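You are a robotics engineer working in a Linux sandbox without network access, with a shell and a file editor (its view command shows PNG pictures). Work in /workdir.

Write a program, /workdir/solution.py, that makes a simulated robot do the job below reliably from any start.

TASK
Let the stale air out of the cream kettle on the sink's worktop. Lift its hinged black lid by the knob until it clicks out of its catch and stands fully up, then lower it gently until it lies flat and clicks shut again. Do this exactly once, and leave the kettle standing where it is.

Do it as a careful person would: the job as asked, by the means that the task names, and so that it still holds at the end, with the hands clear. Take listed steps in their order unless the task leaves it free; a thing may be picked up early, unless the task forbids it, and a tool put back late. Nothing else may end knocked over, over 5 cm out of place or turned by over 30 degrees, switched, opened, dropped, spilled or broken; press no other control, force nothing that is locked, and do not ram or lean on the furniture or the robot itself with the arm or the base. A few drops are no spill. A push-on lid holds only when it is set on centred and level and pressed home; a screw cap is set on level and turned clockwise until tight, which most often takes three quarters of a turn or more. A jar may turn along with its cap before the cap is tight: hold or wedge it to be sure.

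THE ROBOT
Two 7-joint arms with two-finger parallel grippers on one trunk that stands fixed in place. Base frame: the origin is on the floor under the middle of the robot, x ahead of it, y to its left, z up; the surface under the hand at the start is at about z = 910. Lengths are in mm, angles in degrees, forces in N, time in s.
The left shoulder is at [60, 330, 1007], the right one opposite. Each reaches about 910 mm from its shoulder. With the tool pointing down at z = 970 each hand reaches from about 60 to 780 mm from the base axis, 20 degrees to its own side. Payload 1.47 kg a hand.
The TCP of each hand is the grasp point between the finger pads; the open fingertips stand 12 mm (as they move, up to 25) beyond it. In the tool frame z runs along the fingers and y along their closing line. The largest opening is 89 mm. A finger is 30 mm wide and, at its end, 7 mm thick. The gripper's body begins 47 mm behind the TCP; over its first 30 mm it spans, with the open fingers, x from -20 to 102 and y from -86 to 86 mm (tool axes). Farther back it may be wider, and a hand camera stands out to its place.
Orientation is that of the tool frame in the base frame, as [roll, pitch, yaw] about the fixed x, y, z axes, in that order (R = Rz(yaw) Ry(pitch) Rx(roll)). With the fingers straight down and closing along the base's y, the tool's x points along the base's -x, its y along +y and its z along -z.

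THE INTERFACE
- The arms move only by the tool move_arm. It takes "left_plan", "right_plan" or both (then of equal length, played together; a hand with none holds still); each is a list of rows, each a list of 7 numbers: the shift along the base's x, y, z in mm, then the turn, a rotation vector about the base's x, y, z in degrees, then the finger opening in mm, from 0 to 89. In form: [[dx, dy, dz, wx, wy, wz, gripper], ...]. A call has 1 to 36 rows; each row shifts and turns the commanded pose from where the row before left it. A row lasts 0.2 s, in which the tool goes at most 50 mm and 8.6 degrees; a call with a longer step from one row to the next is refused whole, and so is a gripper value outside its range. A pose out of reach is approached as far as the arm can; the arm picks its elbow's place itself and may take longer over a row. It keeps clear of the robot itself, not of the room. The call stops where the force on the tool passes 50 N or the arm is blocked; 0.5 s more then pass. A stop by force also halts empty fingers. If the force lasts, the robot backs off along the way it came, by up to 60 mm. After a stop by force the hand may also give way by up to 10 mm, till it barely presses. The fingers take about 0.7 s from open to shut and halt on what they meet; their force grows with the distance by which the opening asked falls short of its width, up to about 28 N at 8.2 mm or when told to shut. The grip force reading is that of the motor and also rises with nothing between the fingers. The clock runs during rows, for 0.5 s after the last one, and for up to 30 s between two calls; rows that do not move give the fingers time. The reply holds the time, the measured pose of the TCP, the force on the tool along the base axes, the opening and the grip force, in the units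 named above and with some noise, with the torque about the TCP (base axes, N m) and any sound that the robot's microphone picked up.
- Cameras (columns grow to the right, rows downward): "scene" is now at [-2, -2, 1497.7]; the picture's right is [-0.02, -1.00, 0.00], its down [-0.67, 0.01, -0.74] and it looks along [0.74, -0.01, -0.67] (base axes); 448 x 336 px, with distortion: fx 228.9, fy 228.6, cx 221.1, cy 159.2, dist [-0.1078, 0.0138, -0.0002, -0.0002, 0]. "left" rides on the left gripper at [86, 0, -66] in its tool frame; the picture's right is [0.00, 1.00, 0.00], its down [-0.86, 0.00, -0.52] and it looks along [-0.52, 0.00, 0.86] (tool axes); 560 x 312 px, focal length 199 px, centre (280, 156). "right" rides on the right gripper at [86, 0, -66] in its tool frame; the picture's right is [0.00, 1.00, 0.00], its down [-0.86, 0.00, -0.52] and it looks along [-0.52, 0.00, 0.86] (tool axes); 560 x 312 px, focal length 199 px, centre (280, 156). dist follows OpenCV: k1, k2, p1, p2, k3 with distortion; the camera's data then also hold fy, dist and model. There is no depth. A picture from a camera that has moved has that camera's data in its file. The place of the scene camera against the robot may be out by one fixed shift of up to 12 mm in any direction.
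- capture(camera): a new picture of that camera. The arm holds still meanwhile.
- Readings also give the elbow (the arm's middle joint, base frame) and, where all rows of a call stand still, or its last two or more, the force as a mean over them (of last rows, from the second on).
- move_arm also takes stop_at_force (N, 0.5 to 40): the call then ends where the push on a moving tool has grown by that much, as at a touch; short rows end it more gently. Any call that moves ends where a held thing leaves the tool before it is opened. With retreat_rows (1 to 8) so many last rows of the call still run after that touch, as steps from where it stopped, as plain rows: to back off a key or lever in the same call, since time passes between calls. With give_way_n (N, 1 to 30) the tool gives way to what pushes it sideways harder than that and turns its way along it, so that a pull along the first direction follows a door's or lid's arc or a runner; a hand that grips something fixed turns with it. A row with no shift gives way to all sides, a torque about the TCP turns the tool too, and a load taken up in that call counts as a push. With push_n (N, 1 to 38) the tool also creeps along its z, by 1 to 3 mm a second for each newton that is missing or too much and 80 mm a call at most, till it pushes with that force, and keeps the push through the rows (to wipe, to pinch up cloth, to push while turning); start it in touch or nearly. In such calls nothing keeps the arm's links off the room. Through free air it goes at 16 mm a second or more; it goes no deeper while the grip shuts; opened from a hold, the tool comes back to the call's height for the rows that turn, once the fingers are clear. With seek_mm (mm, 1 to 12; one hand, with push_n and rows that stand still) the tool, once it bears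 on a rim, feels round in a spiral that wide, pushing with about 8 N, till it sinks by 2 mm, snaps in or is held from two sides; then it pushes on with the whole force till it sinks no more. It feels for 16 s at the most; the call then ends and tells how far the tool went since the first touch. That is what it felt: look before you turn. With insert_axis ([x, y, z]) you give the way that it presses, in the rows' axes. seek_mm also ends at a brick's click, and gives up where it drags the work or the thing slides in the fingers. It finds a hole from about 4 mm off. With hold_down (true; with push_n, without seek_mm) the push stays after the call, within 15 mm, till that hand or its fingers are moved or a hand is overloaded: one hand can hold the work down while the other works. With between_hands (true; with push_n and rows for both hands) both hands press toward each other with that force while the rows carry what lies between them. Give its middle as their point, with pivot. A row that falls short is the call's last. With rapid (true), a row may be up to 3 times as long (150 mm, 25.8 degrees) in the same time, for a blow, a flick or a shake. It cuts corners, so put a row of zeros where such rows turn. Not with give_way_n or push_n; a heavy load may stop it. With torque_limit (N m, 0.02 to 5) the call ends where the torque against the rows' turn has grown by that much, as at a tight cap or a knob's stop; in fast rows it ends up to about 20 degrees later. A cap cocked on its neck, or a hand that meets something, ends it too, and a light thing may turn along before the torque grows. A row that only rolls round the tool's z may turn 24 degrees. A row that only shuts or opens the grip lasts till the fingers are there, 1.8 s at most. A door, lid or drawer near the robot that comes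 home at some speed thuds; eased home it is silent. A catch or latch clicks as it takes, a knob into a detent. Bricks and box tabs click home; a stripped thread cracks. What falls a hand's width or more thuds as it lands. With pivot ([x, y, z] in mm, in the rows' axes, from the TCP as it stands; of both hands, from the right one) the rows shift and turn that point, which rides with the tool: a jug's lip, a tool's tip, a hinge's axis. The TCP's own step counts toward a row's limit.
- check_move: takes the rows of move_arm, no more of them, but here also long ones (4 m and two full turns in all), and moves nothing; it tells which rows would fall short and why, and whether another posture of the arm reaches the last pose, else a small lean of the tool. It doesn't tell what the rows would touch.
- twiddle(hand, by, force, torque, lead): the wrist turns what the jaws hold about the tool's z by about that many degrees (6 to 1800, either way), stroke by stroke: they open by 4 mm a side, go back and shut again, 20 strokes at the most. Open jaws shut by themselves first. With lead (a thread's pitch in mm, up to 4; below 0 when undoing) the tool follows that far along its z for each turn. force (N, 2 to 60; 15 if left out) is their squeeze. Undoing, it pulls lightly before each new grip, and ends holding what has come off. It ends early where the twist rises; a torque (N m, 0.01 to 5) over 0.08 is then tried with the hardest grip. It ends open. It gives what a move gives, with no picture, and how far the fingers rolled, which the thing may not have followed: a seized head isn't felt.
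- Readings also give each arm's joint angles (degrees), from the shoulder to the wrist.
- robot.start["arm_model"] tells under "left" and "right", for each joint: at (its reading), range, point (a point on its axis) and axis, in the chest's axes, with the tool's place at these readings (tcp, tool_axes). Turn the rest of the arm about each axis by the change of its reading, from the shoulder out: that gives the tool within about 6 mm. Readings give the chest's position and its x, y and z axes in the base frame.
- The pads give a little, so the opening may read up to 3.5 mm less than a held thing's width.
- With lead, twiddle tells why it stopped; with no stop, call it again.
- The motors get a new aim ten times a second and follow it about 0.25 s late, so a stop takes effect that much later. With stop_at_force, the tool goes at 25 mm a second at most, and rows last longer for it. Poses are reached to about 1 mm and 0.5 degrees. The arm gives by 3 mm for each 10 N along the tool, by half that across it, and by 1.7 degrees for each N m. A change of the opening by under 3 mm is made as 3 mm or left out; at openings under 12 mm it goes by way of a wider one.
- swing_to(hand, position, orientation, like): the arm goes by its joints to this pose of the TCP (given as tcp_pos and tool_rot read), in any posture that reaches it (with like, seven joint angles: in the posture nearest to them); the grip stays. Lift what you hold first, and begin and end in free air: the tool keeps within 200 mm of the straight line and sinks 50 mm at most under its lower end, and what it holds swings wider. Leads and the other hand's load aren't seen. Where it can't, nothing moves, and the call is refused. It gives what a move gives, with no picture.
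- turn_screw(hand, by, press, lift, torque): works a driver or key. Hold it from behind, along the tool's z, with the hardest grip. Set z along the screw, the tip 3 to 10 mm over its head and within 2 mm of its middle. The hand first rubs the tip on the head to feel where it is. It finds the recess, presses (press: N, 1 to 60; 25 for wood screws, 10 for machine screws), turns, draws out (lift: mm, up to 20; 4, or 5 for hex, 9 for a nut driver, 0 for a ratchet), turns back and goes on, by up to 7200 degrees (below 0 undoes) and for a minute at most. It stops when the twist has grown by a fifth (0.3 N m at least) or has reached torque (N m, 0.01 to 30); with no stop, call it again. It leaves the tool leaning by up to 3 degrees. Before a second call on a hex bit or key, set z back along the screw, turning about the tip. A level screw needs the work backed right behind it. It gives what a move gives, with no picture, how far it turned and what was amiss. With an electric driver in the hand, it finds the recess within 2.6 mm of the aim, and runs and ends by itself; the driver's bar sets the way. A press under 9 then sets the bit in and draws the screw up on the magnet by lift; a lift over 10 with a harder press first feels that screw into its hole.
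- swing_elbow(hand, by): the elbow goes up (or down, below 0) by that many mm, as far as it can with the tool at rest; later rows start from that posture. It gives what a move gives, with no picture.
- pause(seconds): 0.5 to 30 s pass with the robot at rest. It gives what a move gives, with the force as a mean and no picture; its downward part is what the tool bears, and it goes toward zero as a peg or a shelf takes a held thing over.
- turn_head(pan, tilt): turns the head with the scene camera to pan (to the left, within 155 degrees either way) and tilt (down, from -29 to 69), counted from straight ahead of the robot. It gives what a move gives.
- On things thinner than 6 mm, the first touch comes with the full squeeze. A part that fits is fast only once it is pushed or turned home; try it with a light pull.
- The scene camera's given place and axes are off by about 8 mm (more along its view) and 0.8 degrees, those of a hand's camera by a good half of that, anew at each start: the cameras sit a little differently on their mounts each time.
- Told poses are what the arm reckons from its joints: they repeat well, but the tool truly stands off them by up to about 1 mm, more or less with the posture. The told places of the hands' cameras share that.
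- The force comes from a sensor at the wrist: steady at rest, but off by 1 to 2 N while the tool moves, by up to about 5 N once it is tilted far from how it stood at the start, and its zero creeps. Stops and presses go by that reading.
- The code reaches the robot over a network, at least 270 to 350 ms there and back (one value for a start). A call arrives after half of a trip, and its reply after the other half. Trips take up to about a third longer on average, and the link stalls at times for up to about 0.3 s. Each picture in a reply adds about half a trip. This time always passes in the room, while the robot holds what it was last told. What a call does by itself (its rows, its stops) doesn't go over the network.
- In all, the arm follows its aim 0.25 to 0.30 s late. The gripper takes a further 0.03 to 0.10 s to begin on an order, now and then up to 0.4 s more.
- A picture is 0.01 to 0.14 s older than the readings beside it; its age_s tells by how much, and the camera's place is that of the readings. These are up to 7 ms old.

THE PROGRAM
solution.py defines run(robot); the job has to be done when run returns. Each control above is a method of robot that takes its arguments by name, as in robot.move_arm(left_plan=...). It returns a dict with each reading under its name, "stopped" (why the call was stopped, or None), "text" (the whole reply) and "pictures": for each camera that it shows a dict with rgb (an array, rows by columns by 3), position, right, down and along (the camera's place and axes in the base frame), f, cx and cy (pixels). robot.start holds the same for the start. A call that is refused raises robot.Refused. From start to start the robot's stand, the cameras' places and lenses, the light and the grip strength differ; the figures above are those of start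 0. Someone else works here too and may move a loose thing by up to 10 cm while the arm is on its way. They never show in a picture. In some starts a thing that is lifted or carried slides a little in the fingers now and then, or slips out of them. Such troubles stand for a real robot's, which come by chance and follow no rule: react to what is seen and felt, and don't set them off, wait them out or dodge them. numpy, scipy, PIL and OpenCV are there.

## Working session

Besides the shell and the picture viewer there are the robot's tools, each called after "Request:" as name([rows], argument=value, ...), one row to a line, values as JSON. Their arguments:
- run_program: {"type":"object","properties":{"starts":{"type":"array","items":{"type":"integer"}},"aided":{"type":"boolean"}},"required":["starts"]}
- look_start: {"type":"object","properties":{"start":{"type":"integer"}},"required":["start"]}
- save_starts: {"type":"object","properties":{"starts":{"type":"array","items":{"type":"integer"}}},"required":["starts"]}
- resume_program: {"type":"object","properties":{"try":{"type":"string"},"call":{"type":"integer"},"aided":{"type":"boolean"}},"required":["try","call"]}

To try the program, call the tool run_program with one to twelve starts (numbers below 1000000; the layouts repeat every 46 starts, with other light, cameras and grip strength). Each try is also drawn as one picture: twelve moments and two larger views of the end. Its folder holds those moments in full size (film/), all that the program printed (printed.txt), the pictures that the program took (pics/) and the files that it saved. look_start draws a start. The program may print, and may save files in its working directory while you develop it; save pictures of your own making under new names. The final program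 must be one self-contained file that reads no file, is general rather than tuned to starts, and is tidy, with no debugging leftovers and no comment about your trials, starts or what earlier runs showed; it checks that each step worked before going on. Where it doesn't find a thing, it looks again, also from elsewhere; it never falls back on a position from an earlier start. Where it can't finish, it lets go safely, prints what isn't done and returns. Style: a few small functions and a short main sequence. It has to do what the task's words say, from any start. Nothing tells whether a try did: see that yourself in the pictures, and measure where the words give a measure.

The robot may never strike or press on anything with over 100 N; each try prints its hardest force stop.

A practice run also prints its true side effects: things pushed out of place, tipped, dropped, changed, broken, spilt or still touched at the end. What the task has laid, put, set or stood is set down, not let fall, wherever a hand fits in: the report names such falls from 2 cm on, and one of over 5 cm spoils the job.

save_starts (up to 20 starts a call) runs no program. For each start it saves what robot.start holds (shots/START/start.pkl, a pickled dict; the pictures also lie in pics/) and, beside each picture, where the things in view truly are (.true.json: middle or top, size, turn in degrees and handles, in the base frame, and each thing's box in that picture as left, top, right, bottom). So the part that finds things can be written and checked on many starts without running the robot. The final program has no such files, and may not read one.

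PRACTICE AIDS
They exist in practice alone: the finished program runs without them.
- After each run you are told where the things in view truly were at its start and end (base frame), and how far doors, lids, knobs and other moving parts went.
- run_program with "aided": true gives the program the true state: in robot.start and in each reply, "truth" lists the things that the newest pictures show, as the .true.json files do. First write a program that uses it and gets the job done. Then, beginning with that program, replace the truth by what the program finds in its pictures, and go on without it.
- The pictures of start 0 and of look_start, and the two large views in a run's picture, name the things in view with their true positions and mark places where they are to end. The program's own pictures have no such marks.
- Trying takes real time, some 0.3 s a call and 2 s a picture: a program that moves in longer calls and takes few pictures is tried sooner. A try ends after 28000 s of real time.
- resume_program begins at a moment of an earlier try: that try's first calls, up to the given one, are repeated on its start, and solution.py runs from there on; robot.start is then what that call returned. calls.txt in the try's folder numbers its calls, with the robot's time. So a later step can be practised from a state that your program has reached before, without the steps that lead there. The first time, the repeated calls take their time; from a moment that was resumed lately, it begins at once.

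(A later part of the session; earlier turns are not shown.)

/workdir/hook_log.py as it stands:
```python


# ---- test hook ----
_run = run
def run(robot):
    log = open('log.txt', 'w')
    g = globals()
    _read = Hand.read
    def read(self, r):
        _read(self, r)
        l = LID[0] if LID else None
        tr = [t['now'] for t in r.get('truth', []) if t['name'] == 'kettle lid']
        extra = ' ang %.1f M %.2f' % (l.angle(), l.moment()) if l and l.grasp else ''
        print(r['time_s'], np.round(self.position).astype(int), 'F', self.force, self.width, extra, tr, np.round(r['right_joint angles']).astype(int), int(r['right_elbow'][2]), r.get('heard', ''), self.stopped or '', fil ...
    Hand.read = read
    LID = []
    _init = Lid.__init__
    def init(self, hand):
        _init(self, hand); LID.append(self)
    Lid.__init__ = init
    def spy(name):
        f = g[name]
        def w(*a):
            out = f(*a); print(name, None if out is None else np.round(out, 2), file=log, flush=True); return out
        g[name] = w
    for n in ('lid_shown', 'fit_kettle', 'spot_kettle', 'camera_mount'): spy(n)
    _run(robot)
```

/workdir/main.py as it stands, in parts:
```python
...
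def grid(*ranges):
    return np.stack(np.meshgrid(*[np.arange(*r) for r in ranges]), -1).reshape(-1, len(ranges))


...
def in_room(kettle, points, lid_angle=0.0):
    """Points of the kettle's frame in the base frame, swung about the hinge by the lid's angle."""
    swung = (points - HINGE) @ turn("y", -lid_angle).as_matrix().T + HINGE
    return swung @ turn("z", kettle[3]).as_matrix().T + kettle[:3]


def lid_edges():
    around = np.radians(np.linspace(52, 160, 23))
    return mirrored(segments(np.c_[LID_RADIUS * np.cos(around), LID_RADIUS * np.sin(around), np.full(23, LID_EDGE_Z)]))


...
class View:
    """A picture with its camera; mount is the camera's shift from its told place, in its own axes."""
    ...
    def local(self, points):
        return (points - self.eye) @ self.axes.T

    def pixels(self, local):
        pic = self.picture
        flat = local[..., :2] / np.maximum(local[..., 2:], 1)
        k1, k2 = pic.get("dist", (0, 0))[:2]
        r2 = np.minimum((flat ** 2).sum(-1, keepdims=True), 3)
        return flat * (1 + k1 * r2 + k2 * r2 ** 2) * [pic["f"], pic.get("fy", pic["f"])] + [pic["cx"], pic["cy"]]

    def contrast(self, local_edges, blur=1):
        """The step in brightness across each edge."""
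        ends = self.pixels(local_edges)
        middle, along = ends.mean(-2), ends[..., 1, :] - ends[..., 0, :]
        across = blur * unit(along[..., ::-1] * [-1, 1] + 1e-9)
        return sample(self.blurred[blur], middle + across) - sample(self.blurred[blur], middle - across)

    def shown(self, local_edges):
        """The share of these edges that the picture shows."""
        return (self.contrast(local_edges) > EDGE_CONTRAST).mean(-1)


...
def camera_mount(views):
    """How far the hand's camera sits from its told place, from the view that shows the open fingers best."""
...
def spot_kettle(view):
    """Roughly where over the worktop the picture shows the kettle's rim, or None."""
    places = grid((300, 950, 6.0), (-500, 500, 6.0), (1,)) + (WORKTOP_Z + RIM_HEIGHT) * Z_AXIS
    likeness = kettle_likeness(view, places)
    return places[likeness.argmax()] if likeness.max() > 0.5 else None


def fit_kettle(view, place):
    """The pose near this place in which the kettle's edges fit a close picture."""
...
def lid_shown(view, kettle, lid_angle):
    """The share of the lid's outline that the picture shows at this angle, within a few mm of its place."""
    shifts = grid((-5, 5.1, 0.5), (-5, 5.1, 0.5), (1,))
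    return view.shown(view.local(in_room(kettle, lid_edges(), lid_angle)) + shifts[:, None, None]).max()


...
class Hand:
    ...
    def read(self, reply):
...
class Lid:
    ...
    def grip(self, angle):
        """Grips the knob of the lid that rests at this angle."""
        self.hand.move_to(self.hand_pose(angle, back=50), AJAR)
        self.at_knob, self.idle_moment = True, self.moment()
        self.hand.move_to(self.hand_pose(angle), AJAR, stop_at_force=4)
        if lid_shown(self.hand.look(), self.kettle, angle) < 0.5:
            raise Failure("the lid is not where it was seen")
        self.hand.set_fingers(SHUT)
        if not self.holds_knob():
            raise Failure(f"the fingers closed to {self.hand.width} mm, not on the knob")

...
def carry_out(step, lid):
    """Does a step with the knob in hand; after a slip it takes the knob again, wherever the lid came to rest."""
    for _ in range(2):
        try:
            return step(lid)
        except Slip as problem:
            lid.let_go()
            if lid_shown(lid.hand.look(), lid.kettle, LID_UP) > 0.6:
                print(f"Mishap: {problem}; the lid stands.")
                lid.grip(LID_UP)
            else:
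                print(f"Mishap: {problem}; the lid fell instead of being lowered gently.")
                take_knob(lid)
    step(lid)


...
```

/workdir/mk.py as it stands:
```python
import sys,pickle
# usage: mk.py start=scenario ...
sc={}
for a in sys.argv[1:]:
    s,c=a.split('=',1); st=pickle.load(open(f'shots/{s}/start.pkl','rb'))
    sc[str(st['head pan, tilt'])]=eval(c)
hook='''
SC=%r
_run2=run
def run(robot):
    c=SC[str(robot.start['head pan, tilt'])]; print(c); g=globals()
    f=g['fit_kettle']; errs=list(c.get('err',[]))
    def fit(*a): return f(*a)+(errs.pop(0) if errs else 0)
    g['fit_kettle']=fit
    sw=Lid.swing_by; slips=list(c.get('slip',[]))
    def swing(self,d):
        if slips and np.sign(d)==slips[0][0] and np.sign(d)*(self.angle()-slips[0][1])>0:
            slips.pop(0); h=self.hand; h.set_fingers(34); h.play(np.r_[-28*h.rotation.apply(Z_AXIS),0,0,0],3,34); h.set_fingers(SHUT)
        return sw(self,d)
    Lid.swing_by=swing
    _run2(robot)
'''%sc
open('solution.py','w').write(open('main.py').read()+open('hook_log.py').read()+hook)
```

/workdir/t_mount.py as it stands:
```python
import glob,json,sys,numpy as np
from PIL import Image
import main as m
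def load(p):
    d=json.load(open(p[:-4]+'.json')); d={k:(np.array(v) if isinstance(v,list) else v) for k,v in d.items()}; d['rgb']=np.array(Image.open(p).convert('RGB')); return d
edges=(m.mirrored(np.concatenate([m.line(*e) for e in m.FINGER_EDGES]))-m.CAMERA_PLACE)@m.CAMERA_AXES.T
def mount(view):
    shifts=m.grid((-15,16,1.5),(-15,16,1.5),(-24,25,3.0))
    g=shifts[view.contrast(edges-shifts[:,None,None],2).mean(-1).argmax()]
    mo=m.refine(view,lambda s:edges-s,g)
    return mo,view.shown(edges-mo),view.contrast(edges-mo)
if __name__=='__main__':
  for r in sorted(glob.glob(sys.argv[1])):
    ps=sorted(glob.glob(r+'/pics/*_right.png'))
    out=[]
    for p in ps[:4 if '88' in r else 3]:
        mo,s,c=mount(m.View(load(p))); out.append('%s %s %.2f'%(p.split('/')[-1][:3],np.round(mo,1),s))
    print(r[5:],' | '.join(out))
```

```bash
cd /workdir && cat > t_gv.py <<'E'
import glob,re,numpy as np, cv2, main as m
from t_mount import load
from PIL import Image
ims=[]
for r in ['017_start79','017_start77','015_start1','017_start140']:
    L=open(f'runs/{r}/log.txt').read()
    k=np.array(re.findall(r'fit_kettle \[(.*?)\]',L)[0].split(),float); mo=np.array(re.findall(r'camera_mount \[(.*?)\]',L)[0].split(),float)
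    v=m.View(load(sorted(glob.glob(f'runs/{r}/pics/*_right.png'))[3]),mo)
    sh=m.grid((-5,5.1,.5),(-5,5.1,.5),(1,)); E=v.local(m.in_room(k,m.lid_edges(),0)); s=v.shown(E+sh[:,None,None]); b=sh[s.argmax()]
    c=v.contrast(E+b); print(r,s.max(),b,np.round(c,2))
    im=cv2.resize(v.picture['rgb'],None,fx=1.5,fy=1.5,interpolation=cv2.INTER_CUBIC)
    for e,q in zip(v.pixels(E+b),c):
        a=((e.mean(0)+.5)*1.5).astype(int); cv2.circle(im,tuple(int(x) for x in a),2,(0,255,0) if q>0.05 else (255,0,0),-1)
    ims.append(im)
Image.fromarray(np.vstack([np.hstack(ims[:2]),np.hstack(ims[2:])])).save('pics/grasp79.png')
E
python3 t_gv.py
```

```text
017_start79 0.5909090909090909 [1. 2. 0.] [ 0.11  0.41  0.41  0.44 -0.43  0.    0.    0.    0.    0.    0.    0.
  0.    0.    0.    0.    0.   -0.    0.02  0.01  0.01 -0.02  0.13  0.14
  0.12  0.13  0.1   0.09  0.11  0.06  0.09  0.11  0.11  0.11  0.1   0.09
  0.08  0.1   0.09  0.1   0.08  0.08  0.08  0.07]
017_start77 0.6818181818181818 [1. 2. 0.] [ 0.07  0.09  0.08  0.09  0.09  0.09 -0.52  0.    0.    0.    0.    0.
  0.    0.    0.    0.15 -0.13  0.05  0.    0.    0.    0.04  0.16  0.16
  0.18  0.2   0.19  0.21  0.24  0.17  0.19  0.27  0.32  0.35  0.35  0.35
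  0.34  0.37  0.39  0.38  0.36  0.37  0.39  0.37]
015_start1 0.6818181818181818 [-1.  2.  0.] [ 0.24  0.37  0.37  0.39  0.4   0.37  0.35 -0.47  0.    0.    0.    0.
  0.    0.   -0.6   0.07 -0.1  -0.03  0.01  0.    0.    0.01  0.22  0.21
  0.21  0.22  0.21  0.21  0.22  0.15  0.11  0.2   0.22  0.22  0.21  0.2
  0.17  0.17  0.16  0.12  0.11  0.12  0.11  0.08]
017_start140 0.9090909090909091 [-1.  1.  0.] [ 0.1   0.42  0.47  0.5   0.57  0.56  0.6   0.56  0.51  0.51  0.4   0.35
  0.3   0.28  0.28  0.15  0.16 -0.08 -0.02  0.09  0.   -0.01  0.32  0.31
  0.35  0.38  0.36  0.36  0.38  0.28  0.23  0.32  0.35  0.32  0.31  0.27
  0.24  0.23  0.22  0.21  0.15  0.13  0.14  0.09]
```

View /workdir/pics/grasp79.png

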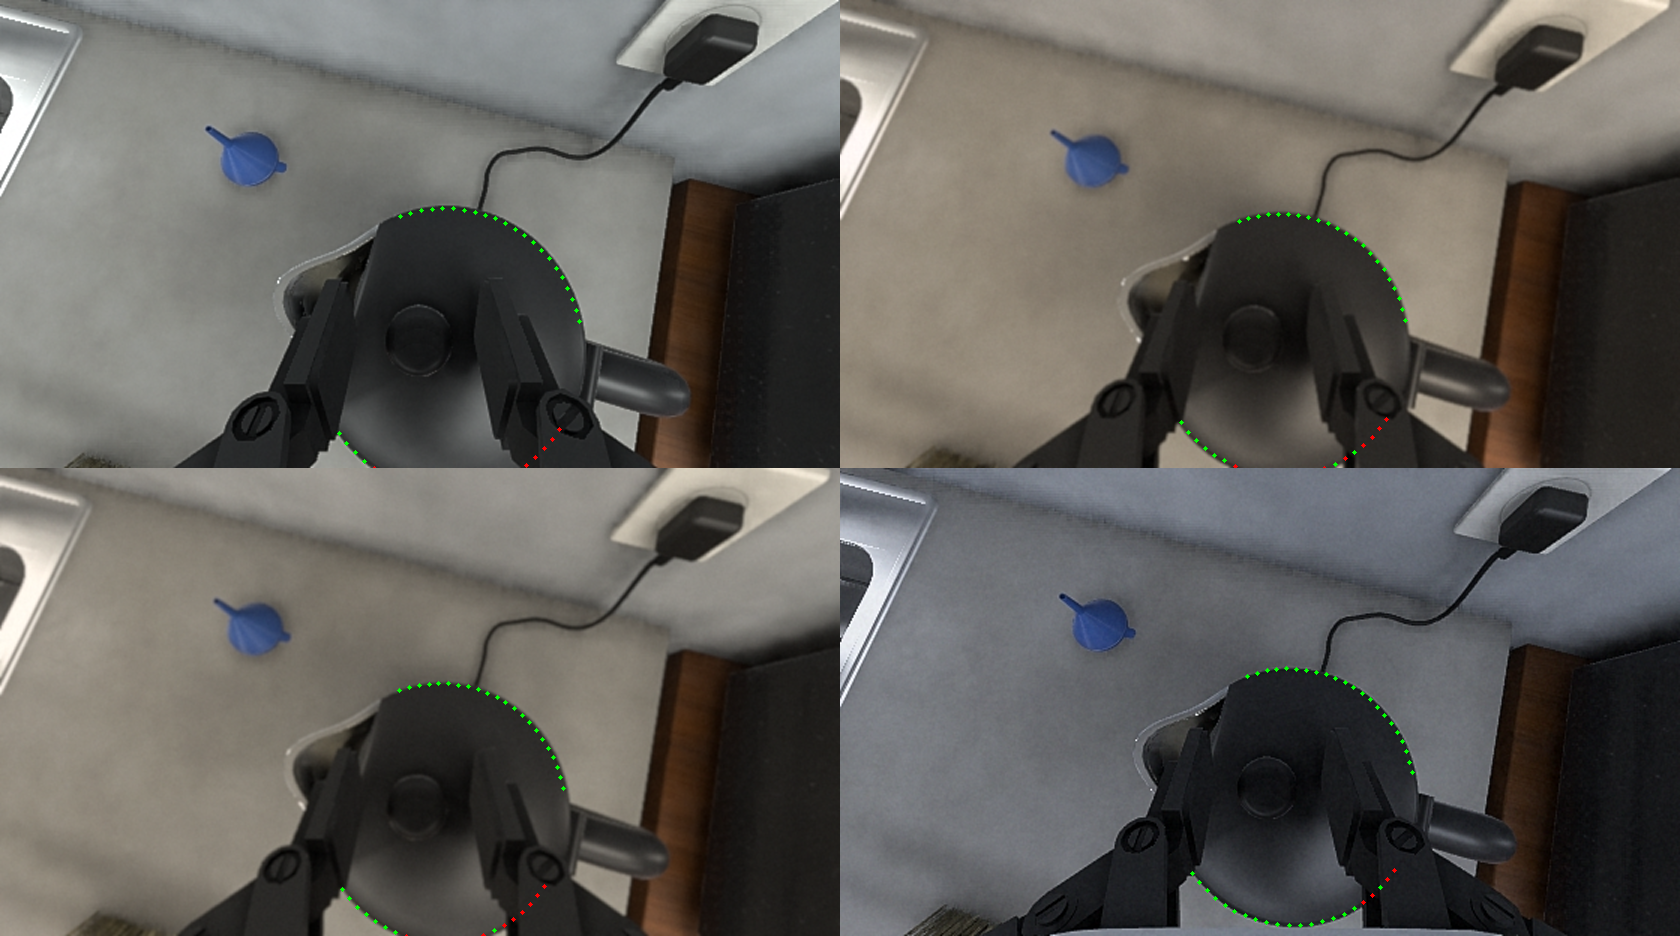

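```bash
cd /workdir && cat > t_thr.py <<'E'
import glob,re,numpy as np, main as m
from t_mount import load
from multiprocessing import Pool
def one(r):
    ps=sorted(glob.glob(r+'/pics/*_right.png'))
    if 'start88' in r: ps=ps[1:]
    far,near=m.View(load(ps[1])),m.View(load(ps[2])); mo=m.camera_mount([far,near])
    k=m.fit_kettle(m.View(near.picture,mo),m.spot_kettle(far)); v=m.View(load(ps[3]),mo)
    out=[m.lid_shown(v,k,0)]
    for d in (9,12,15,20,30,50):
        out.append(max(m.lid_shown(v,k+[d*np.cos(a),d*np.sin(a),0,0],0) for a in np.radians(range(0,360,20))))
    return out
if __name__=='__main__':
    with Pool(4) as p: A=np.array(p.map(one,sorted(glob.glob('runs/01[567]_*'))))
    print('true',np.sort(A[:,0]).round(2)); print('worst direction, displaced 9,12,15,20,30,50: max',A[:,1:].max(0).round(2),'median',np.median(A[:,1:],0).round(2))
E
python3 t_thr.py
```

```text
true [0.59 0.59 0.61 0.61 0.66 0.68 0.68 0.73 0.73 0.75 0.77 0.77 0.77 0.82
 0.84 0.86 0.86 0.86 0.86 0.86 0.86 0.89 0.89 0.89 0.89 0.89 0.89 0.89
 0.91 0.91]
worst direction, displaced 9,12,15,20,30,50: max [0.91 0.66 0.36 0.3  0.25 0.39] median [0.77 0.43 0.27 0.2  0.2  0.32]
```

```bash
cd /workdir && sed -i 's/self.kettle, angle) < 0.5:/self.kettle, angle) < 0.45:/' main.py && grep -n "0.45" main.py && python3 mk.py "3=dict(slip=[(-1,90)])" "1=dict(slip=[(1,30)])" "2=dict(err=[[0,40,0,0]])" "4=dict(slip=[(1,81)])"
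```

```text
175:    cream = np.clip((yellow - 0.03) / 0.05, 0, 1) * (yellow < 0.45) * (view.shade > 0.75)
318:        if lid_shown(self.hand.look(), self.kettle, angle) < 0.45:
```

Request:
run_program(starts=[3,1,2,4], aided=true)

```text
start 3: the program ran to its end; ended at 127 s after 58 calls; force stops 0; side effects: none; picture: runs/018_start3/film.png
truly, at the start (base frame, mm): kettle lid middle [649.0, 44.0, 1125.0], turned to -0.0 degrees (shut 0.0, open 82.0); hand brush middle [378.0, 350.0, 949.0], turned -90.0 degrees; kettle switch middle [551.0, -8.0, 948.0], turned to 0.0 degrees (shut 0.0, open 14.0)
truly, at the end (base frame, mm): kettle lid middle [648.0, 46.0, 1125.0], turned to -0.0 degrees (shut 0.0, open 82.0); kettle middle [648.0, 18.0, 1024.0], turned -90.0 degrees; kettle switch middle [551.0, -5.0, 948.0], turned to 0.0 degrees (shut 0.0, open 14.0); hand brush middle [378.0, 350.0, 949.0], turned -90.0 degrees; kettle base middle [648.0, 49.0, 921.0], turned -90.0 degrees; kettle base plug middle [888.0, -90.0, 1070.0], turned -90.0 degrees
truly, parts that move: kettle lid turns from 0 (shut) to 82 (open) degrees: -0 at the start, -0 to 82 on the way, -0 at the end; kettle switch turns from 0 (shut) to 14 (open) degrees: 0 at the start, 0 to 0 on the way, 0 at the end; top sink unit drawer slides from 0 (shut) to 475 (open) mm: 0 at the start, 0 to 0 on the way, 0 at the end; mini oven door turns from 0 (shut) to 88 (open) degrees: -0 at the start, -0 to -0 on the way, -0 at the end
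{'slip': [(-1, 90)]}
Mishap: the knob slipped out of the fingers; the lid stands.
Done: the lid was fully up and has clicked shut again.

start 1: the program ran to its end; ended at 144 s after 69 calls; force stops 0; side effects: none; picture: runs/018_start1/film.png
truly, at the start (base frame, mm): kettle lid middle [649.0, -56.0, 1125.0], turned to -0.0 degrees (shut 0.0, open 82.0); hand brush middle [378.0, 250.0, 949.0], turned -90.0 degrees; kettle switch middle [551.0, -108.0, 948.0], turned to 0.0 degrees (shut 0.0, open 14.0)
truly, at the end (base frame, mm): kettle lid middle [648.0, -55.0, 1125.0], turned to -0.0 degrees (shut 0.0, open 82.0); kettle middle [648.0, -83.0, 1024.0], turned -90.0 degrees; kettle switch middle [551.0, -107.0, 948.0], turned to 0.0 degrees (shut 0.0, open 14.0); kettle base middle [648.0, -52.0, 921.0], turned -90.0 degrees; hand brush middle [378.0, 250.0, 949.0], turned -90.0 degrees; kettle base plug middle [888.0, -190.0, 1070.0], turned -90.0 degrees
truly, parts that move: kettle lid turns from 0 (shut) to 82 (open) degrees: -0 at the start, -0 to 82 on the way, -0 at the end; kettle switch turns from 0 (shut) to 14 (open) degrees: 0 at the start, 0 to 0 on the way, 0 at the end; top sink unit drawer slides from 0 (shut) to 475 (open) mm: 0 at the start, 0 to 0 on the way, 0 at the end
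{'slip': [(1, 30)]}
Mishap: the knob slipped out of the fingers; the lid fell instead of being lowered gently.
Done: the lid was fully up and has clicked shut again.

start 2: the program ran to its end; ended at 125 s after 59 calls; force stops 0; side effects: none; picture: runs/018_start2/film.png
truly, at the start (base frame, mm): kettle lid middle [699.0, -6.0, 1125.0], turned to -0.0 degrees (shut 0.0, open 82.0); hand brush middle [428.0, 299.0, 949.0], turned -90.0 degrees
truly, at the end (base frame, mm): kettle lid middle [698.0, -6.0, 1125.0], turned to -0.0 degrees (shut 0.0, open 82.0); kettle middle [697.0, -34.0, 1024.0], turned -90.0 degrees; kettle switch middle [601.0, -58.0, 948.0], turned to 0.0 degrees (shut 0.0, open 14.0); kettle base middle [698.0, -2.0, 921.0], turned -90.0 degrees; hand brush middle [428.0, 299.0, 949.0], turned -90.0 degrees; kettle base plug middle [938.0, -140.0, 1070.0], turned -90.0 degrees
truly, parts that move: kettle lid turns from 0 (shut) to 82 (open) degrees: -0 at the start, -0 to 82 on the way, -0 at the end; kettle switch turns from 0 (shut) to 14 (open) degrees: 0 at the start, 0 to 0 on the way, 0 at the end; top sink unit drawer slides from 0 (shut) to 475 (open) mm: 0 at the start, 0 to 0 on the way, 0 at the end
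{'err': [[0, 40, 0, 0]]}
Could not take the knob: the lid is not where it was seen.
Done: the lid was fully up and has clicked shut again.

start 4: the program ran to its end; ended at 128 s after 61 calls; force stops 0; side effects: none; picture: runs/018_start4/film.png
truly, at the start (base frame, mm): kettle lid middle [649.0, -6.0, 1125.0], turned to -0.0 degrees (shut 0.0, open 82.0); hand brush middle [378.0, 300.0, 949.0], turned -90.0 degrees; kettle switch middle [551.0, -58.0, 948.0], turned to 0.0 degrees (shut 0.0, open 14.0)
truly, at the end (base frame, mm): kettle lid middle [649.0, -3.0, 1125.0], turned to -0.0 degrees (shut 0.0, open 82.0); kettle middle [649.0, -31.0, 1024.0], turned -89.0 degrees; kettle switch middle [552.0, -57.0, 948.0], turned to 0.0 degrees (shut 0.0, open 14.0); hand brush middle [378.0, 300.0, 949.0], turned -90.0 degrees; kettle base middle [648.0, -1.0, 921.0], turned -90.0 degrees; kettle base plug middle [888.0, -140.0, 1070.0], turned -90.0 degrees
truly, parts that move: kettle lid turns from 0 (shut) to 82 (open) degrees: -0 at the start, -0 to 82 on the way, -0 at the end; kettle switch turns from 0 (shut) to 14 (open) degrees: 0 at the start, 0 to 0 on the way, 0 at the end; top sink unit drawer slides from 0 (shut) to 475 (open) mm: 0 at the start, 0 to 0 on the way, 0 at the end; mini oven door turns from 0 (shut) to 88 (open) degrees: -0 at the start, -0 to -0 on the way, -0 at the end
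{'slip': [(1, 81)]}
Mishap: the knob slipped out of the fingers; the lid stands.
Done: the lid was fully up and has clicked shut again.
```

```bash
cd /workdir && cp main.py solution.py; python3 summ.py 'runs/018_*' | cut -c1-330
```

```text
018_start1 Fgrip [ 0.  -0.1  0. ] w 23.7 Fmax 8.7 lag -0.4..1.3 top 83.6 end -1.2 click@ [42.3, 0.1] |J1| 84 |J3| 92 |J5| 118 J6 36 |J7| 49 elb 1248 wristz 1225 q0 [-84 -35  91  91  42  50 -12] ['[ 649.57  -51.14 1121.7    90.05]', '0.68', '0.59', '[ 649.4   -51.31 1123.01   90.04]', '0.7', '0.98']
018_start2 Fgrip [ 0.  -2.6  0.1] w 23.6 Fmax 3.8 lag 0.0..1.8 top 83.9 end 0.8 click@ [1.5] |J1| 108 |J3| 109 |J5| 128 J6 50 |J7| 44 elb 1190 wristz 1216 q0 [-103  -51   92   69   60   62  -11] ['[ 698.8    39.72 1122.38   89.81]', '0.11', '[ 6.98880e+02 -1.80000e-01  1.12199e+03  8.98600e+01]', '0.68', '0.98']
018_start3 Fgrip [ 2.1 -1.3 -0.1] w 23.7 Fmax 11.8 lag -3.0..0.6 top 83.3 end -4.3 click@ [-2.3] |J1| 94 |J3| 105 |J5| 128 J6 31 |J7| 55 elb 1191 wristz 1228 q0 [-93 -45  97  74  46  56  -2] ['[ 648.55   48.54 1123.67   90.04]', '0.73', '1.0', '0.7', '0.95']
018_start4 Fgrip [-1.7 -3.6  1.3] w 23.7 Fmax 8.3 lag -1.6..1.8 top 83.9 end -1.9 click@ [-1.2] |J1| 88 |J3| 99 |J5| 114 J6 19 |J7| 68 elb 1229 wristz 1221 q0 [-88 -40  94  83  45  53  -7] ['[ 6.48800e+02 -6.00000e-02  1.12234e+03  9.02700e+01]', '0.73', '1.0', '0.73', '0.95']
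```

```bash
cd /workdir && sed -i 's/lid.kettle, LID_UP) > 0.6:/lid.kettle, LID_UP) > 0.75:/' main.py && cp main.py solution.py && awk 'length>120' solution.py; grep -n "truth\|open(\|pickle" solution.py; sed -n 150,175p solution.py; sed -n 345,400p solution.py; python3 -c "
for s in [230,231,232,233,234,9205,9206,9207,46016,46032,460036,920031, 506,507,508,509,510,13820,13821,13822,27630,27635,92040,736034]: print(s,s%46,end='; ')"
```

```text
        simplex = guess + np.vstack([np.zeros(len(guess)), blur * np.eye(len(guess))])
        guess = minimize(lambda values: -view.contrast(edges_at(values), blur).mean(), guess,
                         method="Nelder-Mead", options={"initial_simplex": simplex, "xatol": 0.05}).x
    return guess


def camera_mount(views):
    """How far the hand's camera sits from its told place, from the view that shows the open fingers best."""
    edges = (mirrored(np.concatenate([line(*edge) for edge in FINGER_EDGES])) - CAMERA_PLACE) @ CAMERA_AXES.T
    shifts = grid((-15, 16, 1.5), (-15, 16, 1.5), (-24, 25, 3.0))
    fits = []
    for view in views:
        guess = shifts[view.contrast(edges - shifts[:, None, None], 2).mean(-1).argmax()]
        mount = refine(view, lambda shift: edges - shift, guess)
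        fits.append((view.shown(edges - mount), *mount))
    share, *mount = max(fits)
    if share < 0.7:
        raise Failure("the fingers do not stand out in the hand's pictures")
    return np.array(mount)


def kettle_likeness(view, places):
    """For each place of the rim, how well the picture shows a cream body under a black lid (0 to 1)."""
    yellow = cv2.GaussianBlur(np.log(view.rgb[..., :2].mean(2) / view.rgb[..., 2]), (0, 0), 1)
    yellow -= np.median(yellow)
    cream = np.clip((yellow - 0.03) / 0.05, 0, 1) * (yellow < 0.45) * (view.shade > 0.75)
            self.swing_by(way / stages)


# The job

def park_left_hand(robot):
    """Moves the left hand out to its shoulder's side, to leave the right arm room."""
    row = [-5, (330 - robot.start["left_tcp_pos"][1]) / 7, 0, 0, 0, 0, OPEN]
    if robot.move_arm(left_plan=[row] * 7)["stopped"]:
        raise Failure("the left hand could not move aside")


def search_with_head(robot):
    for pan in (0, 25, -25):
        robot.turn_head(pan=pan, tilt=40)
        place = spot_kettle(View(robot.capture(camera="scene")["pictures"]["scene"]))
        if place is not None:
            return place
    raise Failure("the head's camera does not see the kettle")


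def lookout(place, heading, distance):
    """The hand's pose for looking at the kettle's rim from this distance."""
    rotation = pointing(heading, 38)
    return place + KNOB[2] * Z_AXIS - distance * rotation.apply(Z_AXIS), rotation


def locate_kettle(hand, heading):
    """Finds the kettle with the head's camera, then from ever nearer with the hand's."""
    hand.take_posture(hand.home, hand.robot.start["right_joint angles"])
    hand.take_posture(lookout(search_with_head(hand.robot), heading, 200), ELBOW_IN)
    hand.lower_elbow(50)  # with the elbow low on the inside, the wrist stays high along the lid's arc
    far = hand.look()
    place = spot_kettle(far)
    if place is None:
        raise Failure("the hand's camera does not see the kettle")
    hand.move_to(lookout(place, heading, 110), OPEN)
    near = hand.look()
    hand.mount = camera_mount([far, near])
    return fit_kettle(View(near.picture, hand.mount), place)


def choose_grasp(lid):
    for lid.grasp in GRASPS:
        if lid.hand.reaches([lid.hand_pose(angle) for angle in range(0, 91, 15)]):
            return
    raise Failure("the lid's arc is out of reach")


def take_knob(lid):
    """Finds the shut lid and grips its knob; where that fails, it looks again from another side."""
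    for heading in LOOK_HEADINGS:
        try:
            lid.kettle = locate_kettle(lid.hand, heading)
            choose_grasp(lid)
            return lid.grip(0)
230 0; 231 1; 232 2; 233 3; 234 4; 9205 5; 9206 6; 9207 7; 46016 16; 46032 32; 460036 36; 920031 31; 506 0; 507 1; 508 2; 509 3; 510 4; 13820 20; 13821 21; 13822 22; 27630 30; 27635 35; 92040 40; 736034 34; 
```

Request:
run_program(starts=[230,231,232,233,234,9205,9206,9207,46016,46032,460036,920031])

```text
start 230: the program ran to its end; ended at 94 s after 44 calls; force stops 0; side effects: none; picture: runs/019_start230/film.png
truly, at the start (base frame, mm): kettle lid middle [599.0, -56.0, 1125.0], turned to -0.0 degrees (shut 0.0, open 82.0); kettle switch middle [501.0, -108.0, 948.0], turned to 0.0 degrees (shut 0.0, open 14.0); kettle middle [598.0, -84.0, 1024.0], turned -90.0 degrees
truly, at the end (base frame, mm): kettle lid middle [599.0, -55.0, 1125.0], turned to -0.0 degrees (shut 0.0, open 82.0); kettle middle [598.0, -83.0, 1024.0], turned -90.0 degrees; kettle switch middle [502.0, -107.0, 948.0], turned to 0.0 degrees (shut 0.0, open 14.0); kettle base middle [598.0, -52.0, 921.0], turned -90.0 degrees; kettle base plug middle [838.0, -190.0, 1070.0], turned -90.0 degrees
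truly, parts that move: kettle lid turns from 0 (shut) to 82 (open) degrees: -0 at the start, -0 to 82 on the way, -0 at the end; kettle switch turns from 0 (shut) to 14 (open) degrees: 0 at the start, 0 to 0 on the way, 0 at the end; top sink unit drawer slides from 0 (shut) to 475 (open) mm: 0 at the start, 0 to 0 on the way, 0 at the end
Done: the lid was fully up and has clicked shut again.

start 231: the program ran to its end; ended at 93 s after 43 calls; force stops 0; side effects: none; picture: runs/019_start231/film.png
truly, at the start (base frame, mm): kettle lid middle [649.0, -56.0, 1125.0], turned to -0.0 degrees (shut 0.0, open 82.0); hand brush middle [378.0, 250.0, 949.0], turned -90.0 degrees; kettle switch middle [551.0, -108.0, 948.0], turned to 0.0 degrees (shut 0.0, open 14.0)
truly, at the end (base frame, mm): kettle lid middle [648.0, -55.0, 1125.0], turned to -0.0 degrees (shut 0.0, open 82.0); kettle middle [648.0, -83.0, 1024.0], turned -90.0 degrees; kettle switch middle [551.0, -107.0, 948.0], turned to 0.0 degrees (shut 0.0, open 14.0); kettle base middle [648.0, -52.0, 921.0], turned -90.0 degrees; hand brush middle [378.0, 250.0, 949.0], turned -90.0 degrees; kettle base plug middle [888.0, -190.0, 1070.0], turned -90.0 degrees
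truly, parts that move: kettle lid turns from 0 (shut) to 82 (open) degrees: -0 at the start, -0 to 82 on the way, -0 at the end; kettle switch turns from 0 (shut) to 14 (open) degrees: 0 at the start, 0 to 0 on the way, 0 at the end; top sink unit drawer slides from 0 (shut) to 475 (open) mm: 0 at the start, 0 to 0 on the way, 0 at the end
Done: the lid was fully up and has clicked shut again.

start 232: the program ran to its end; ended at 95 s after 43 calls; force stops 0; side effects: none; picture: runs/019_start232/film.png
truly, at the start (base frame, mm): kettle lid middle [699.0, -6.0, 1125.0], turned to -0.0 degrees (shut 0.0, open 82.0); hand brush middle [428.0, 299.0, 949.0], turned -90.0 degrees
truly, at the end (base frame, mm): kettle lid middle [698.0, -5.0, 1125.0], turned to -0.0 degrees (shut 0.0, open 82.0); kettle middle [698.0, -33.0, 1024.0], turned -90.0 degrees; kettle switch middle [601.0, -57.0, 948.0], turned to 0.0 degrees (shut 0.0, open 14.0); kettle base middle [698.0, -2.0, 921.0], turned -90.0 degrees; hand brush middle [428.0, 299.0, 949.0], turned -90.0 degrees; kettle base plug middle [938.0, -140.0, 1070.0], turned -90.0 degrees
truly, parts that move: kettle lid turns from 0 (shut) to 82 (open) degrees: -0 at the start, -0 to 82 on the way, -0 at the end; kettle switch turns from 0 (shut) to 14 (open) degrees: 0 at the start, 0 to 0 on the way, 0 at the end; top sink unit drawer slides from 0 (shut) to 475 (open) mm: 0 at the start, 0 to 0 on the way, 0 at the end
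Done: the lid was fully up and has clicked shut again.

start 233: the program ran to its end; ended at 87 s after 41 calls; force stops 0; side effects: none; picture: runs/019_start233/film.png
truly, at the start (base frame, mm): kettle lid middle [649.0, 44.0, 1125.0], turned to -0.0 degrees (shut 0.0, open 82.0); hand brush middle [378.0, 350.0, 949.0], turned -90.0 degrees; kettle switch middle [551.0, -8.0, 948.0], turned to 0.0 degrees (shut 0.0, open 14.0)
truly, at the end (base frame, mm): kettle lid middle [649.0, 44.0, 1125.0], turned to -0.0 degrees (shut 0.0, open 82.0); kettle middle [648.0, 16.0, 1024.0], turned -90.0 degrees; kettle switch middle [552.0, -8.0, 948.0], turned to 0.0 degrees (shut 0.0, open 14.0); hand brush middle [378.0, 350.0, 949.0], turned -90.0 degrees; kettle base middle [648.0, 48.0, 921.0], turned -90.0 degrees; kettle base plug middle [888.0, -90.0, 1070.0], turned -90.0 degrees
truly, parts that move: kettle lid turns from 0 (shut) to 82 (open) degrees: -0 at the start, -0 to 82 on the way, -0 at the end; kettle switch turns from 0 (shut) to 14 (open) degrees: 0 at the start, 0 to 0 on the way, 0 at the end; top sink unit drawer slides from 0 (shut) to 475 (open) mm: 0 at the start, 0 to 0 on the way, 0 at the end
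Done: the lid was fully up and has clicked shut again.

start 234: the program ran to its end; ended at 90 s after 42 calls; force stops 0; side effects: none; picture: runs/019_start234/film.png
truly, at the start (base frame, mm): kettle lid middle [649.0, -6.0, 1125.0], turned to -0.0 degrees (shut 0.0, open 82.0); hand brush middle [378.0, 300.0, 949.0], turned -90.0 degrees
truly, at the end (base frame, mm): kettle lid middle [648.0, -5.0, 1125.0], turned to -0.0 degrees (shut 0.0, open 82.0); kettle middle [648.0, -33.0, 1024.0], turned -89.0 degrees; kettle switch middle [552.0, -58.0, 948.0], turned to 0.0 degrees (shut 0.0, open 14.0); hand brush middle [378.0, 300.0, 949.0], turned -90.0 degrees; kettle base middle [648.0, -2.0, 921.0], turned -90.0 degrees; kettle base plug middle [888.0, -140.0, 1070.0], turned -90.0 degrees
truly, parts that move: kettle lid turns from 0 (shut) to 82 (open) degrees: -0 at the start, -0 to 82 on the way, -0 at the end; kettle switch turns from 0 (shut) to 14 (open) degrees: 0 at the start, 0 to 0 on the way, 0 at the end; top sink unit drawer slides from 0 (shut) to 475 (open) mm: 0 at the start, 0 to 0 on the way, 0 at the end
Done: the lid was fully up and has clicked shut again.

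start 9205: the program ran to its end; ended at 98 s after 44 calls; force stops 0; side effects: none; picture: runs/019_start9205/film.png
truly, at the start (base frame, mm): kettle lid middle [599.0, -56.0, 1125.0], turned to -0.0 degrees (shut 0.0, open 82.0); kettle switch middle [501.0, -108.0, 948.0], turned to 0.0 degrees (shut 0.0, open 14.0)
truly, at the end (base frame, mm): kettle lid middle [599.0, -55.0, 1125.0], turned to -0.0 degrees (shut 0.0, open 82.0); kettle middle [598.0, -83.0, 1024.0], turned -90.0 degrees; kettle switch middle [502.0, -108.0, 948.0], turned to 0.0 degrees (shut 0.0, open 14.0); kettle base middle [598.0, -52.0, 921.0], turned -90.0 degrees; kettle base plug middle [838.0, -190.0, 1070.0], turned -90.0 degrees
truly, parts that move: kettle lid turns from 0 (shut) to 82 (open) degrees: -0 at the start, -0 to 82 on the way, -0 at the end; kettle switch turns from 0 (shut) to 14 (open) degrees: 0 at the start, 0 to 0 on the way, 0 at the end; top sink unit drawer slides from 0 (shut) to 475 (open) mm: 0 at the start, 0 to 0 on the way, 0 at the end
Done: the lid was fully up and has clicked shut again.

start 9206: the program ran to its end; ended at 96 s after 44 calls; force stops 0; side effects: none; picture: runs/019_start9206/film.png
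truly, at the start (base frame, mm): kettle lid middle [649.0, -56.0, 1125.0], turned to -0.0 degrees (shut 0.0, open 82.0); hand brush middle [378.0, 250.0, 949.0], turned -90.0 degrees; kettle switch middle [551.0, -108.0, 948.0], turned to 0.0 degrees (shut 0.0, open 14.0)
truly, at the end (base frame, mm): kettle lid middle [649.0, -55.0, 1125.0], turned to -0.0 degrees (shut 0.0, open 82.0); kettle middle [648.0, -83.0, 1024.0], turned -89.0 degrees; kettle switch middle [552.0, -108.0, 948.0], turned to 0.0 degrees (shut 0.0, open 14.0); kettle base middle [648.0, -51.0, 921.0], turned -90.0 degrees; hand brush middle [378.0, 250.0, 949.0], turned -90.0 degrees; kettle base plug middle [888.0, -190.0, 1070.0], turned -90.0 degrees
truly, parts that move: kettle lid turns from 0 (shut) to 82 (open) degrees: -0 at the start, -0 to 82 on the way, -0 at the end; kettle switch turns from 0 (shut) to 14 (open) degrees: 0 at the start, 0 to 0 on the way, 0 at the end; top sink unit drawer slides from 0 (shut) to 475 (open) mm: 0 at the start, 0 to 0 on the way, 0 at the end
Done: the lid was fully up and has clicked shut again.

start 9207: the program ran to its end; ended at 93 s after 43 calls; force stops 0; side effects: none; picture: runs/019_start9207/film.png
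truly, at the start (base frame, mm): kettle lid middle [699.0, -6.0, 1125.0], turned to -0.0 degrees (shut 0.0, open 82.0); hand brush middle [428.0, 299.0, 949.0], turned -90.0 degrees; mini oven door middle [593.0, -522.0, 1023.0], turned to -0.0 degrees (shut 0.0, open 88.0)
truly, at the end (base frame, mm): kettle lid middle [699.0, -6.0, 1125.0], turned to -0.0 degrees (shut 0.0, open 82.0); kettle middle [698.0, -34.0, 1024.0], turned -90.0 degrees; kettle switch middle [602.0, -59.0, 948.0], turned to 0.0 degrees (shut 0.0, open 14.0); kettle base middle [698.0, -2.0, 921.0], turned -90.0 degrees; hand brush middle [428.0, 299.0, 949.0], turned -90.0 degrees; kettle base plug middle [938.0, -140.0, 1070.0], turned -90.0 degrees
truly, parts that move: kettle lid turns from 0 (shut) to 82 (open) degrees: -0 at the start, -0 to 82 on the way, -0 at the end; mini oven door turns from 0 (shut) to 88 (open) degrees: -0 at the start, -0 to -0 on the way, -0 at the end; mini oven temperature dial turns from 0 (shut) to 270 (open) degrees: -0 at the start, -0 to -0 on the way, -0 at the end; kettle switch turns from 0 (shut) to 14 (open) degrees: 0 at the start, 0 to 0 on the way, 0 at the end; top sink unit drawer slides from 0 (shut) to 475 (open) mm: 0 at the start, 0 to 0 on the way, 0 at the end
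Done: the lid was fully up and has clicked shut again.

start 46016: the program ran to its end; ended at 105 s after 48 calls; force stops 0; side effects: none; picture: runs/019_start46016/film.png
truly, at the start (base frame, mm): kettle lid middle [649.0, -56.0, 1125.0], turned to -0.0 degrees (shut 0.0, open 82.0); hand brush middle [378.0, 250.0, 949.0], turned -90.0 degrees
truly, at the end (base frame, mm): kettle lid middle [648.0, -54.0, 1125.0], turned to -0.0 degrees (shut 0.0, open 82.0); kettle middle [648.0, -82.0, 1024.0], turned -89.0 degrees; kettle switch middle [551.0, -108.0, 948.0], turned to 0.0 degrees (shut 0.0, open 14.0); kettle base middle [648.0, -53.0, 921.0], turned -90.0 degrees; hand brush middle [378.0, 250.0, 949.0], turned -90.0 degrees; kettle base plug middle [888.0, -190.0, 1070.0], turned -90.0 degrees
truly, parts that move: kettle lid turns from 0 (shut) to 82 (open) degrees: -0 at the start, -0 to 82 on the way, -0 at the end; kettle switch turns from 0 (shut) to 14 (open) degrees: 0 at the start, 0 to 0 on the way, 0 at the end; top sink unit drawer slides from 0 (shut) to 475 (open) mm: 0 at the start, 0 to 0 on the way, 0 at the end
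Done: the lid was fully up and has clicked shut again.

start 46032: the program ran to its end; ended at 97 s after 44 calls; force stops 0; side effects: none; picture: runs/019_start46032/film.png
truly, at the start (base frame, mm): kettle lid middle [649.0, 44.0, 1125.0], turned to -0.0 degrees (shut 0.0, open 82.0); hand brush middle [378.0, 350.0, 949.0], turned -90.0 degrees
truly, at the end (base frame, mm): kettle lid middle [649.0, 43.0, 1125.0], turned to -0.0 degrees (shut 0.0, open 82.0); kettle middle [648.0, 15.0, 1024.0], turned -90.0 degrees; kettle switch middle [552.0, -10.0, 948.0], turned to 0.0 degrees (shut 0.0, open 14.0); hand brush middle [378.0, 350.0, 949.0], turned -90.0 degrees; kettle base middle [648.0, 48.0, 921.0], turned -90.0 degrees; kettle base plug middle [888.0, -90.0, 1070.0], turned -90.0 degrees
truly, parts that move: kettle lid turns from 0 (shut) to 82 (open) degrees: -0 at the start, -0 to 82 on the way, -0 at the end; kettle switch turns from 0 (shut) to 14 (open) degrees: 0 at the start, 0 to 0 on the way, 0 at the end; top sink unit drawer slides from 0 (shut) to 475 (open) mm: 0 at the start, 0 to 0 on the way, 0 at the end
Done: the lid was fully up and has clicked shut again.

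start 460036: the program ran to its end; ended at 94 s after 44 calls; force stops 0; side effects: none; picture: runs/019_start460036/film.png
truly, at the start (base frame, mm): kettle lid middle [649.0, -6.0, 1125.0], turned to -0.0 degrees (shut 0.0, open 82.0); hand brush middle [378.0, 300.0, 949.0], turned -90.0 degrees; kettle switch middle [551.0, -58.0, 948.0], turned to 0.0 degrees (shut 0.0, open 14.0)
truly, at the end (base frame, mm): kettle lid middle [648.0, -7.0, 1125.0], turned to -0.0 degrees (shut 0.0, open 82.0); kettle middle [648.0, -35.0, 1024.0], turned -90.0 degrees; kettle switch middle [551.0, -58.0, 948.0], turned to 0.0 degrees (shut 0.0, open 14.0); hand brush middle [378.0, 300.0, 949.0], turned -90.0 degrees; kettle base middle [648.0, -2.0, 921.0], turned -90.0 degrees; kettle base plug middle [888.0, -140.0, 1070.0], turned -90.0 degrees
truly, parts that move: kettle lid turns from 0 (shut) to 82 (open) degrees: -0 at the start, -0 to 82 on the way, -0 at the end; kettle switch turns from 0 (shut) to 14 (open) degrees: 0 at the start, 0 to 0 on the way, 0 at the end; top sink unit drawer slides from 0 (shut) to 475 (open) mm: 0 at the start, 0 to 0 on the way, 0 at the end
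Done: the lid was fully up and has clicked shut again.

start 920031: the program ran to its end; ended at 92 s after 43 calls; force stops 0; side effects: none; picture: runs/019_start920031/film.png
truly, at the start (base frame, mm): kettle lid middle [699.0, -6.0, 1125.0], turned to -0.0 degrees (shut 0.0, open 82.0); hand brush middle [428.0, 299.0, 949.0], turned -90.0 degrees
truly, at the end (base frame, mm): kettle lid middle [698.0, -6.0, 1125.0], turned to -0.0 degrees (shut 0.0, open 82.0); kettle middle [698.0, -34.0, 1024.0], turned -90.0 degrees; kettle switch middle [602.0, -58.0, 948.0], turned to 0.0 degrees (shut 0.0, open 14.0); kettle base middle [698.0, -2.0, 921.0], turned -90.0 degrees; hand brush middle [428.0, 299.0, 949.0], turned -90.0 degrees; kettle base plug middle [938.0, -140.0, 1070.0], turned -90.0 degrees
truly, parts that move: kettle lid turns from 0 (shut) to 82 (open) degrees: -0 at the start, -0 to 82 on the way, -0 at the end; kettle switch turns from 0 (shut) to 14 (open) degrees: 0 at the start, 0 to 0 on the way, 0 at the end; top sink unit drawer slides from 0 (shut) to 475 (open) mm: 0 at the start, 0 to 0 on the way, 0 at the end
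Done: the lid was fully up and has clicked shut again.
```

```bash
cd /workdir && cmp main.py solution.py && cmp solution.py runs/019_start230/solution.py && echo same
```

```text
same
```

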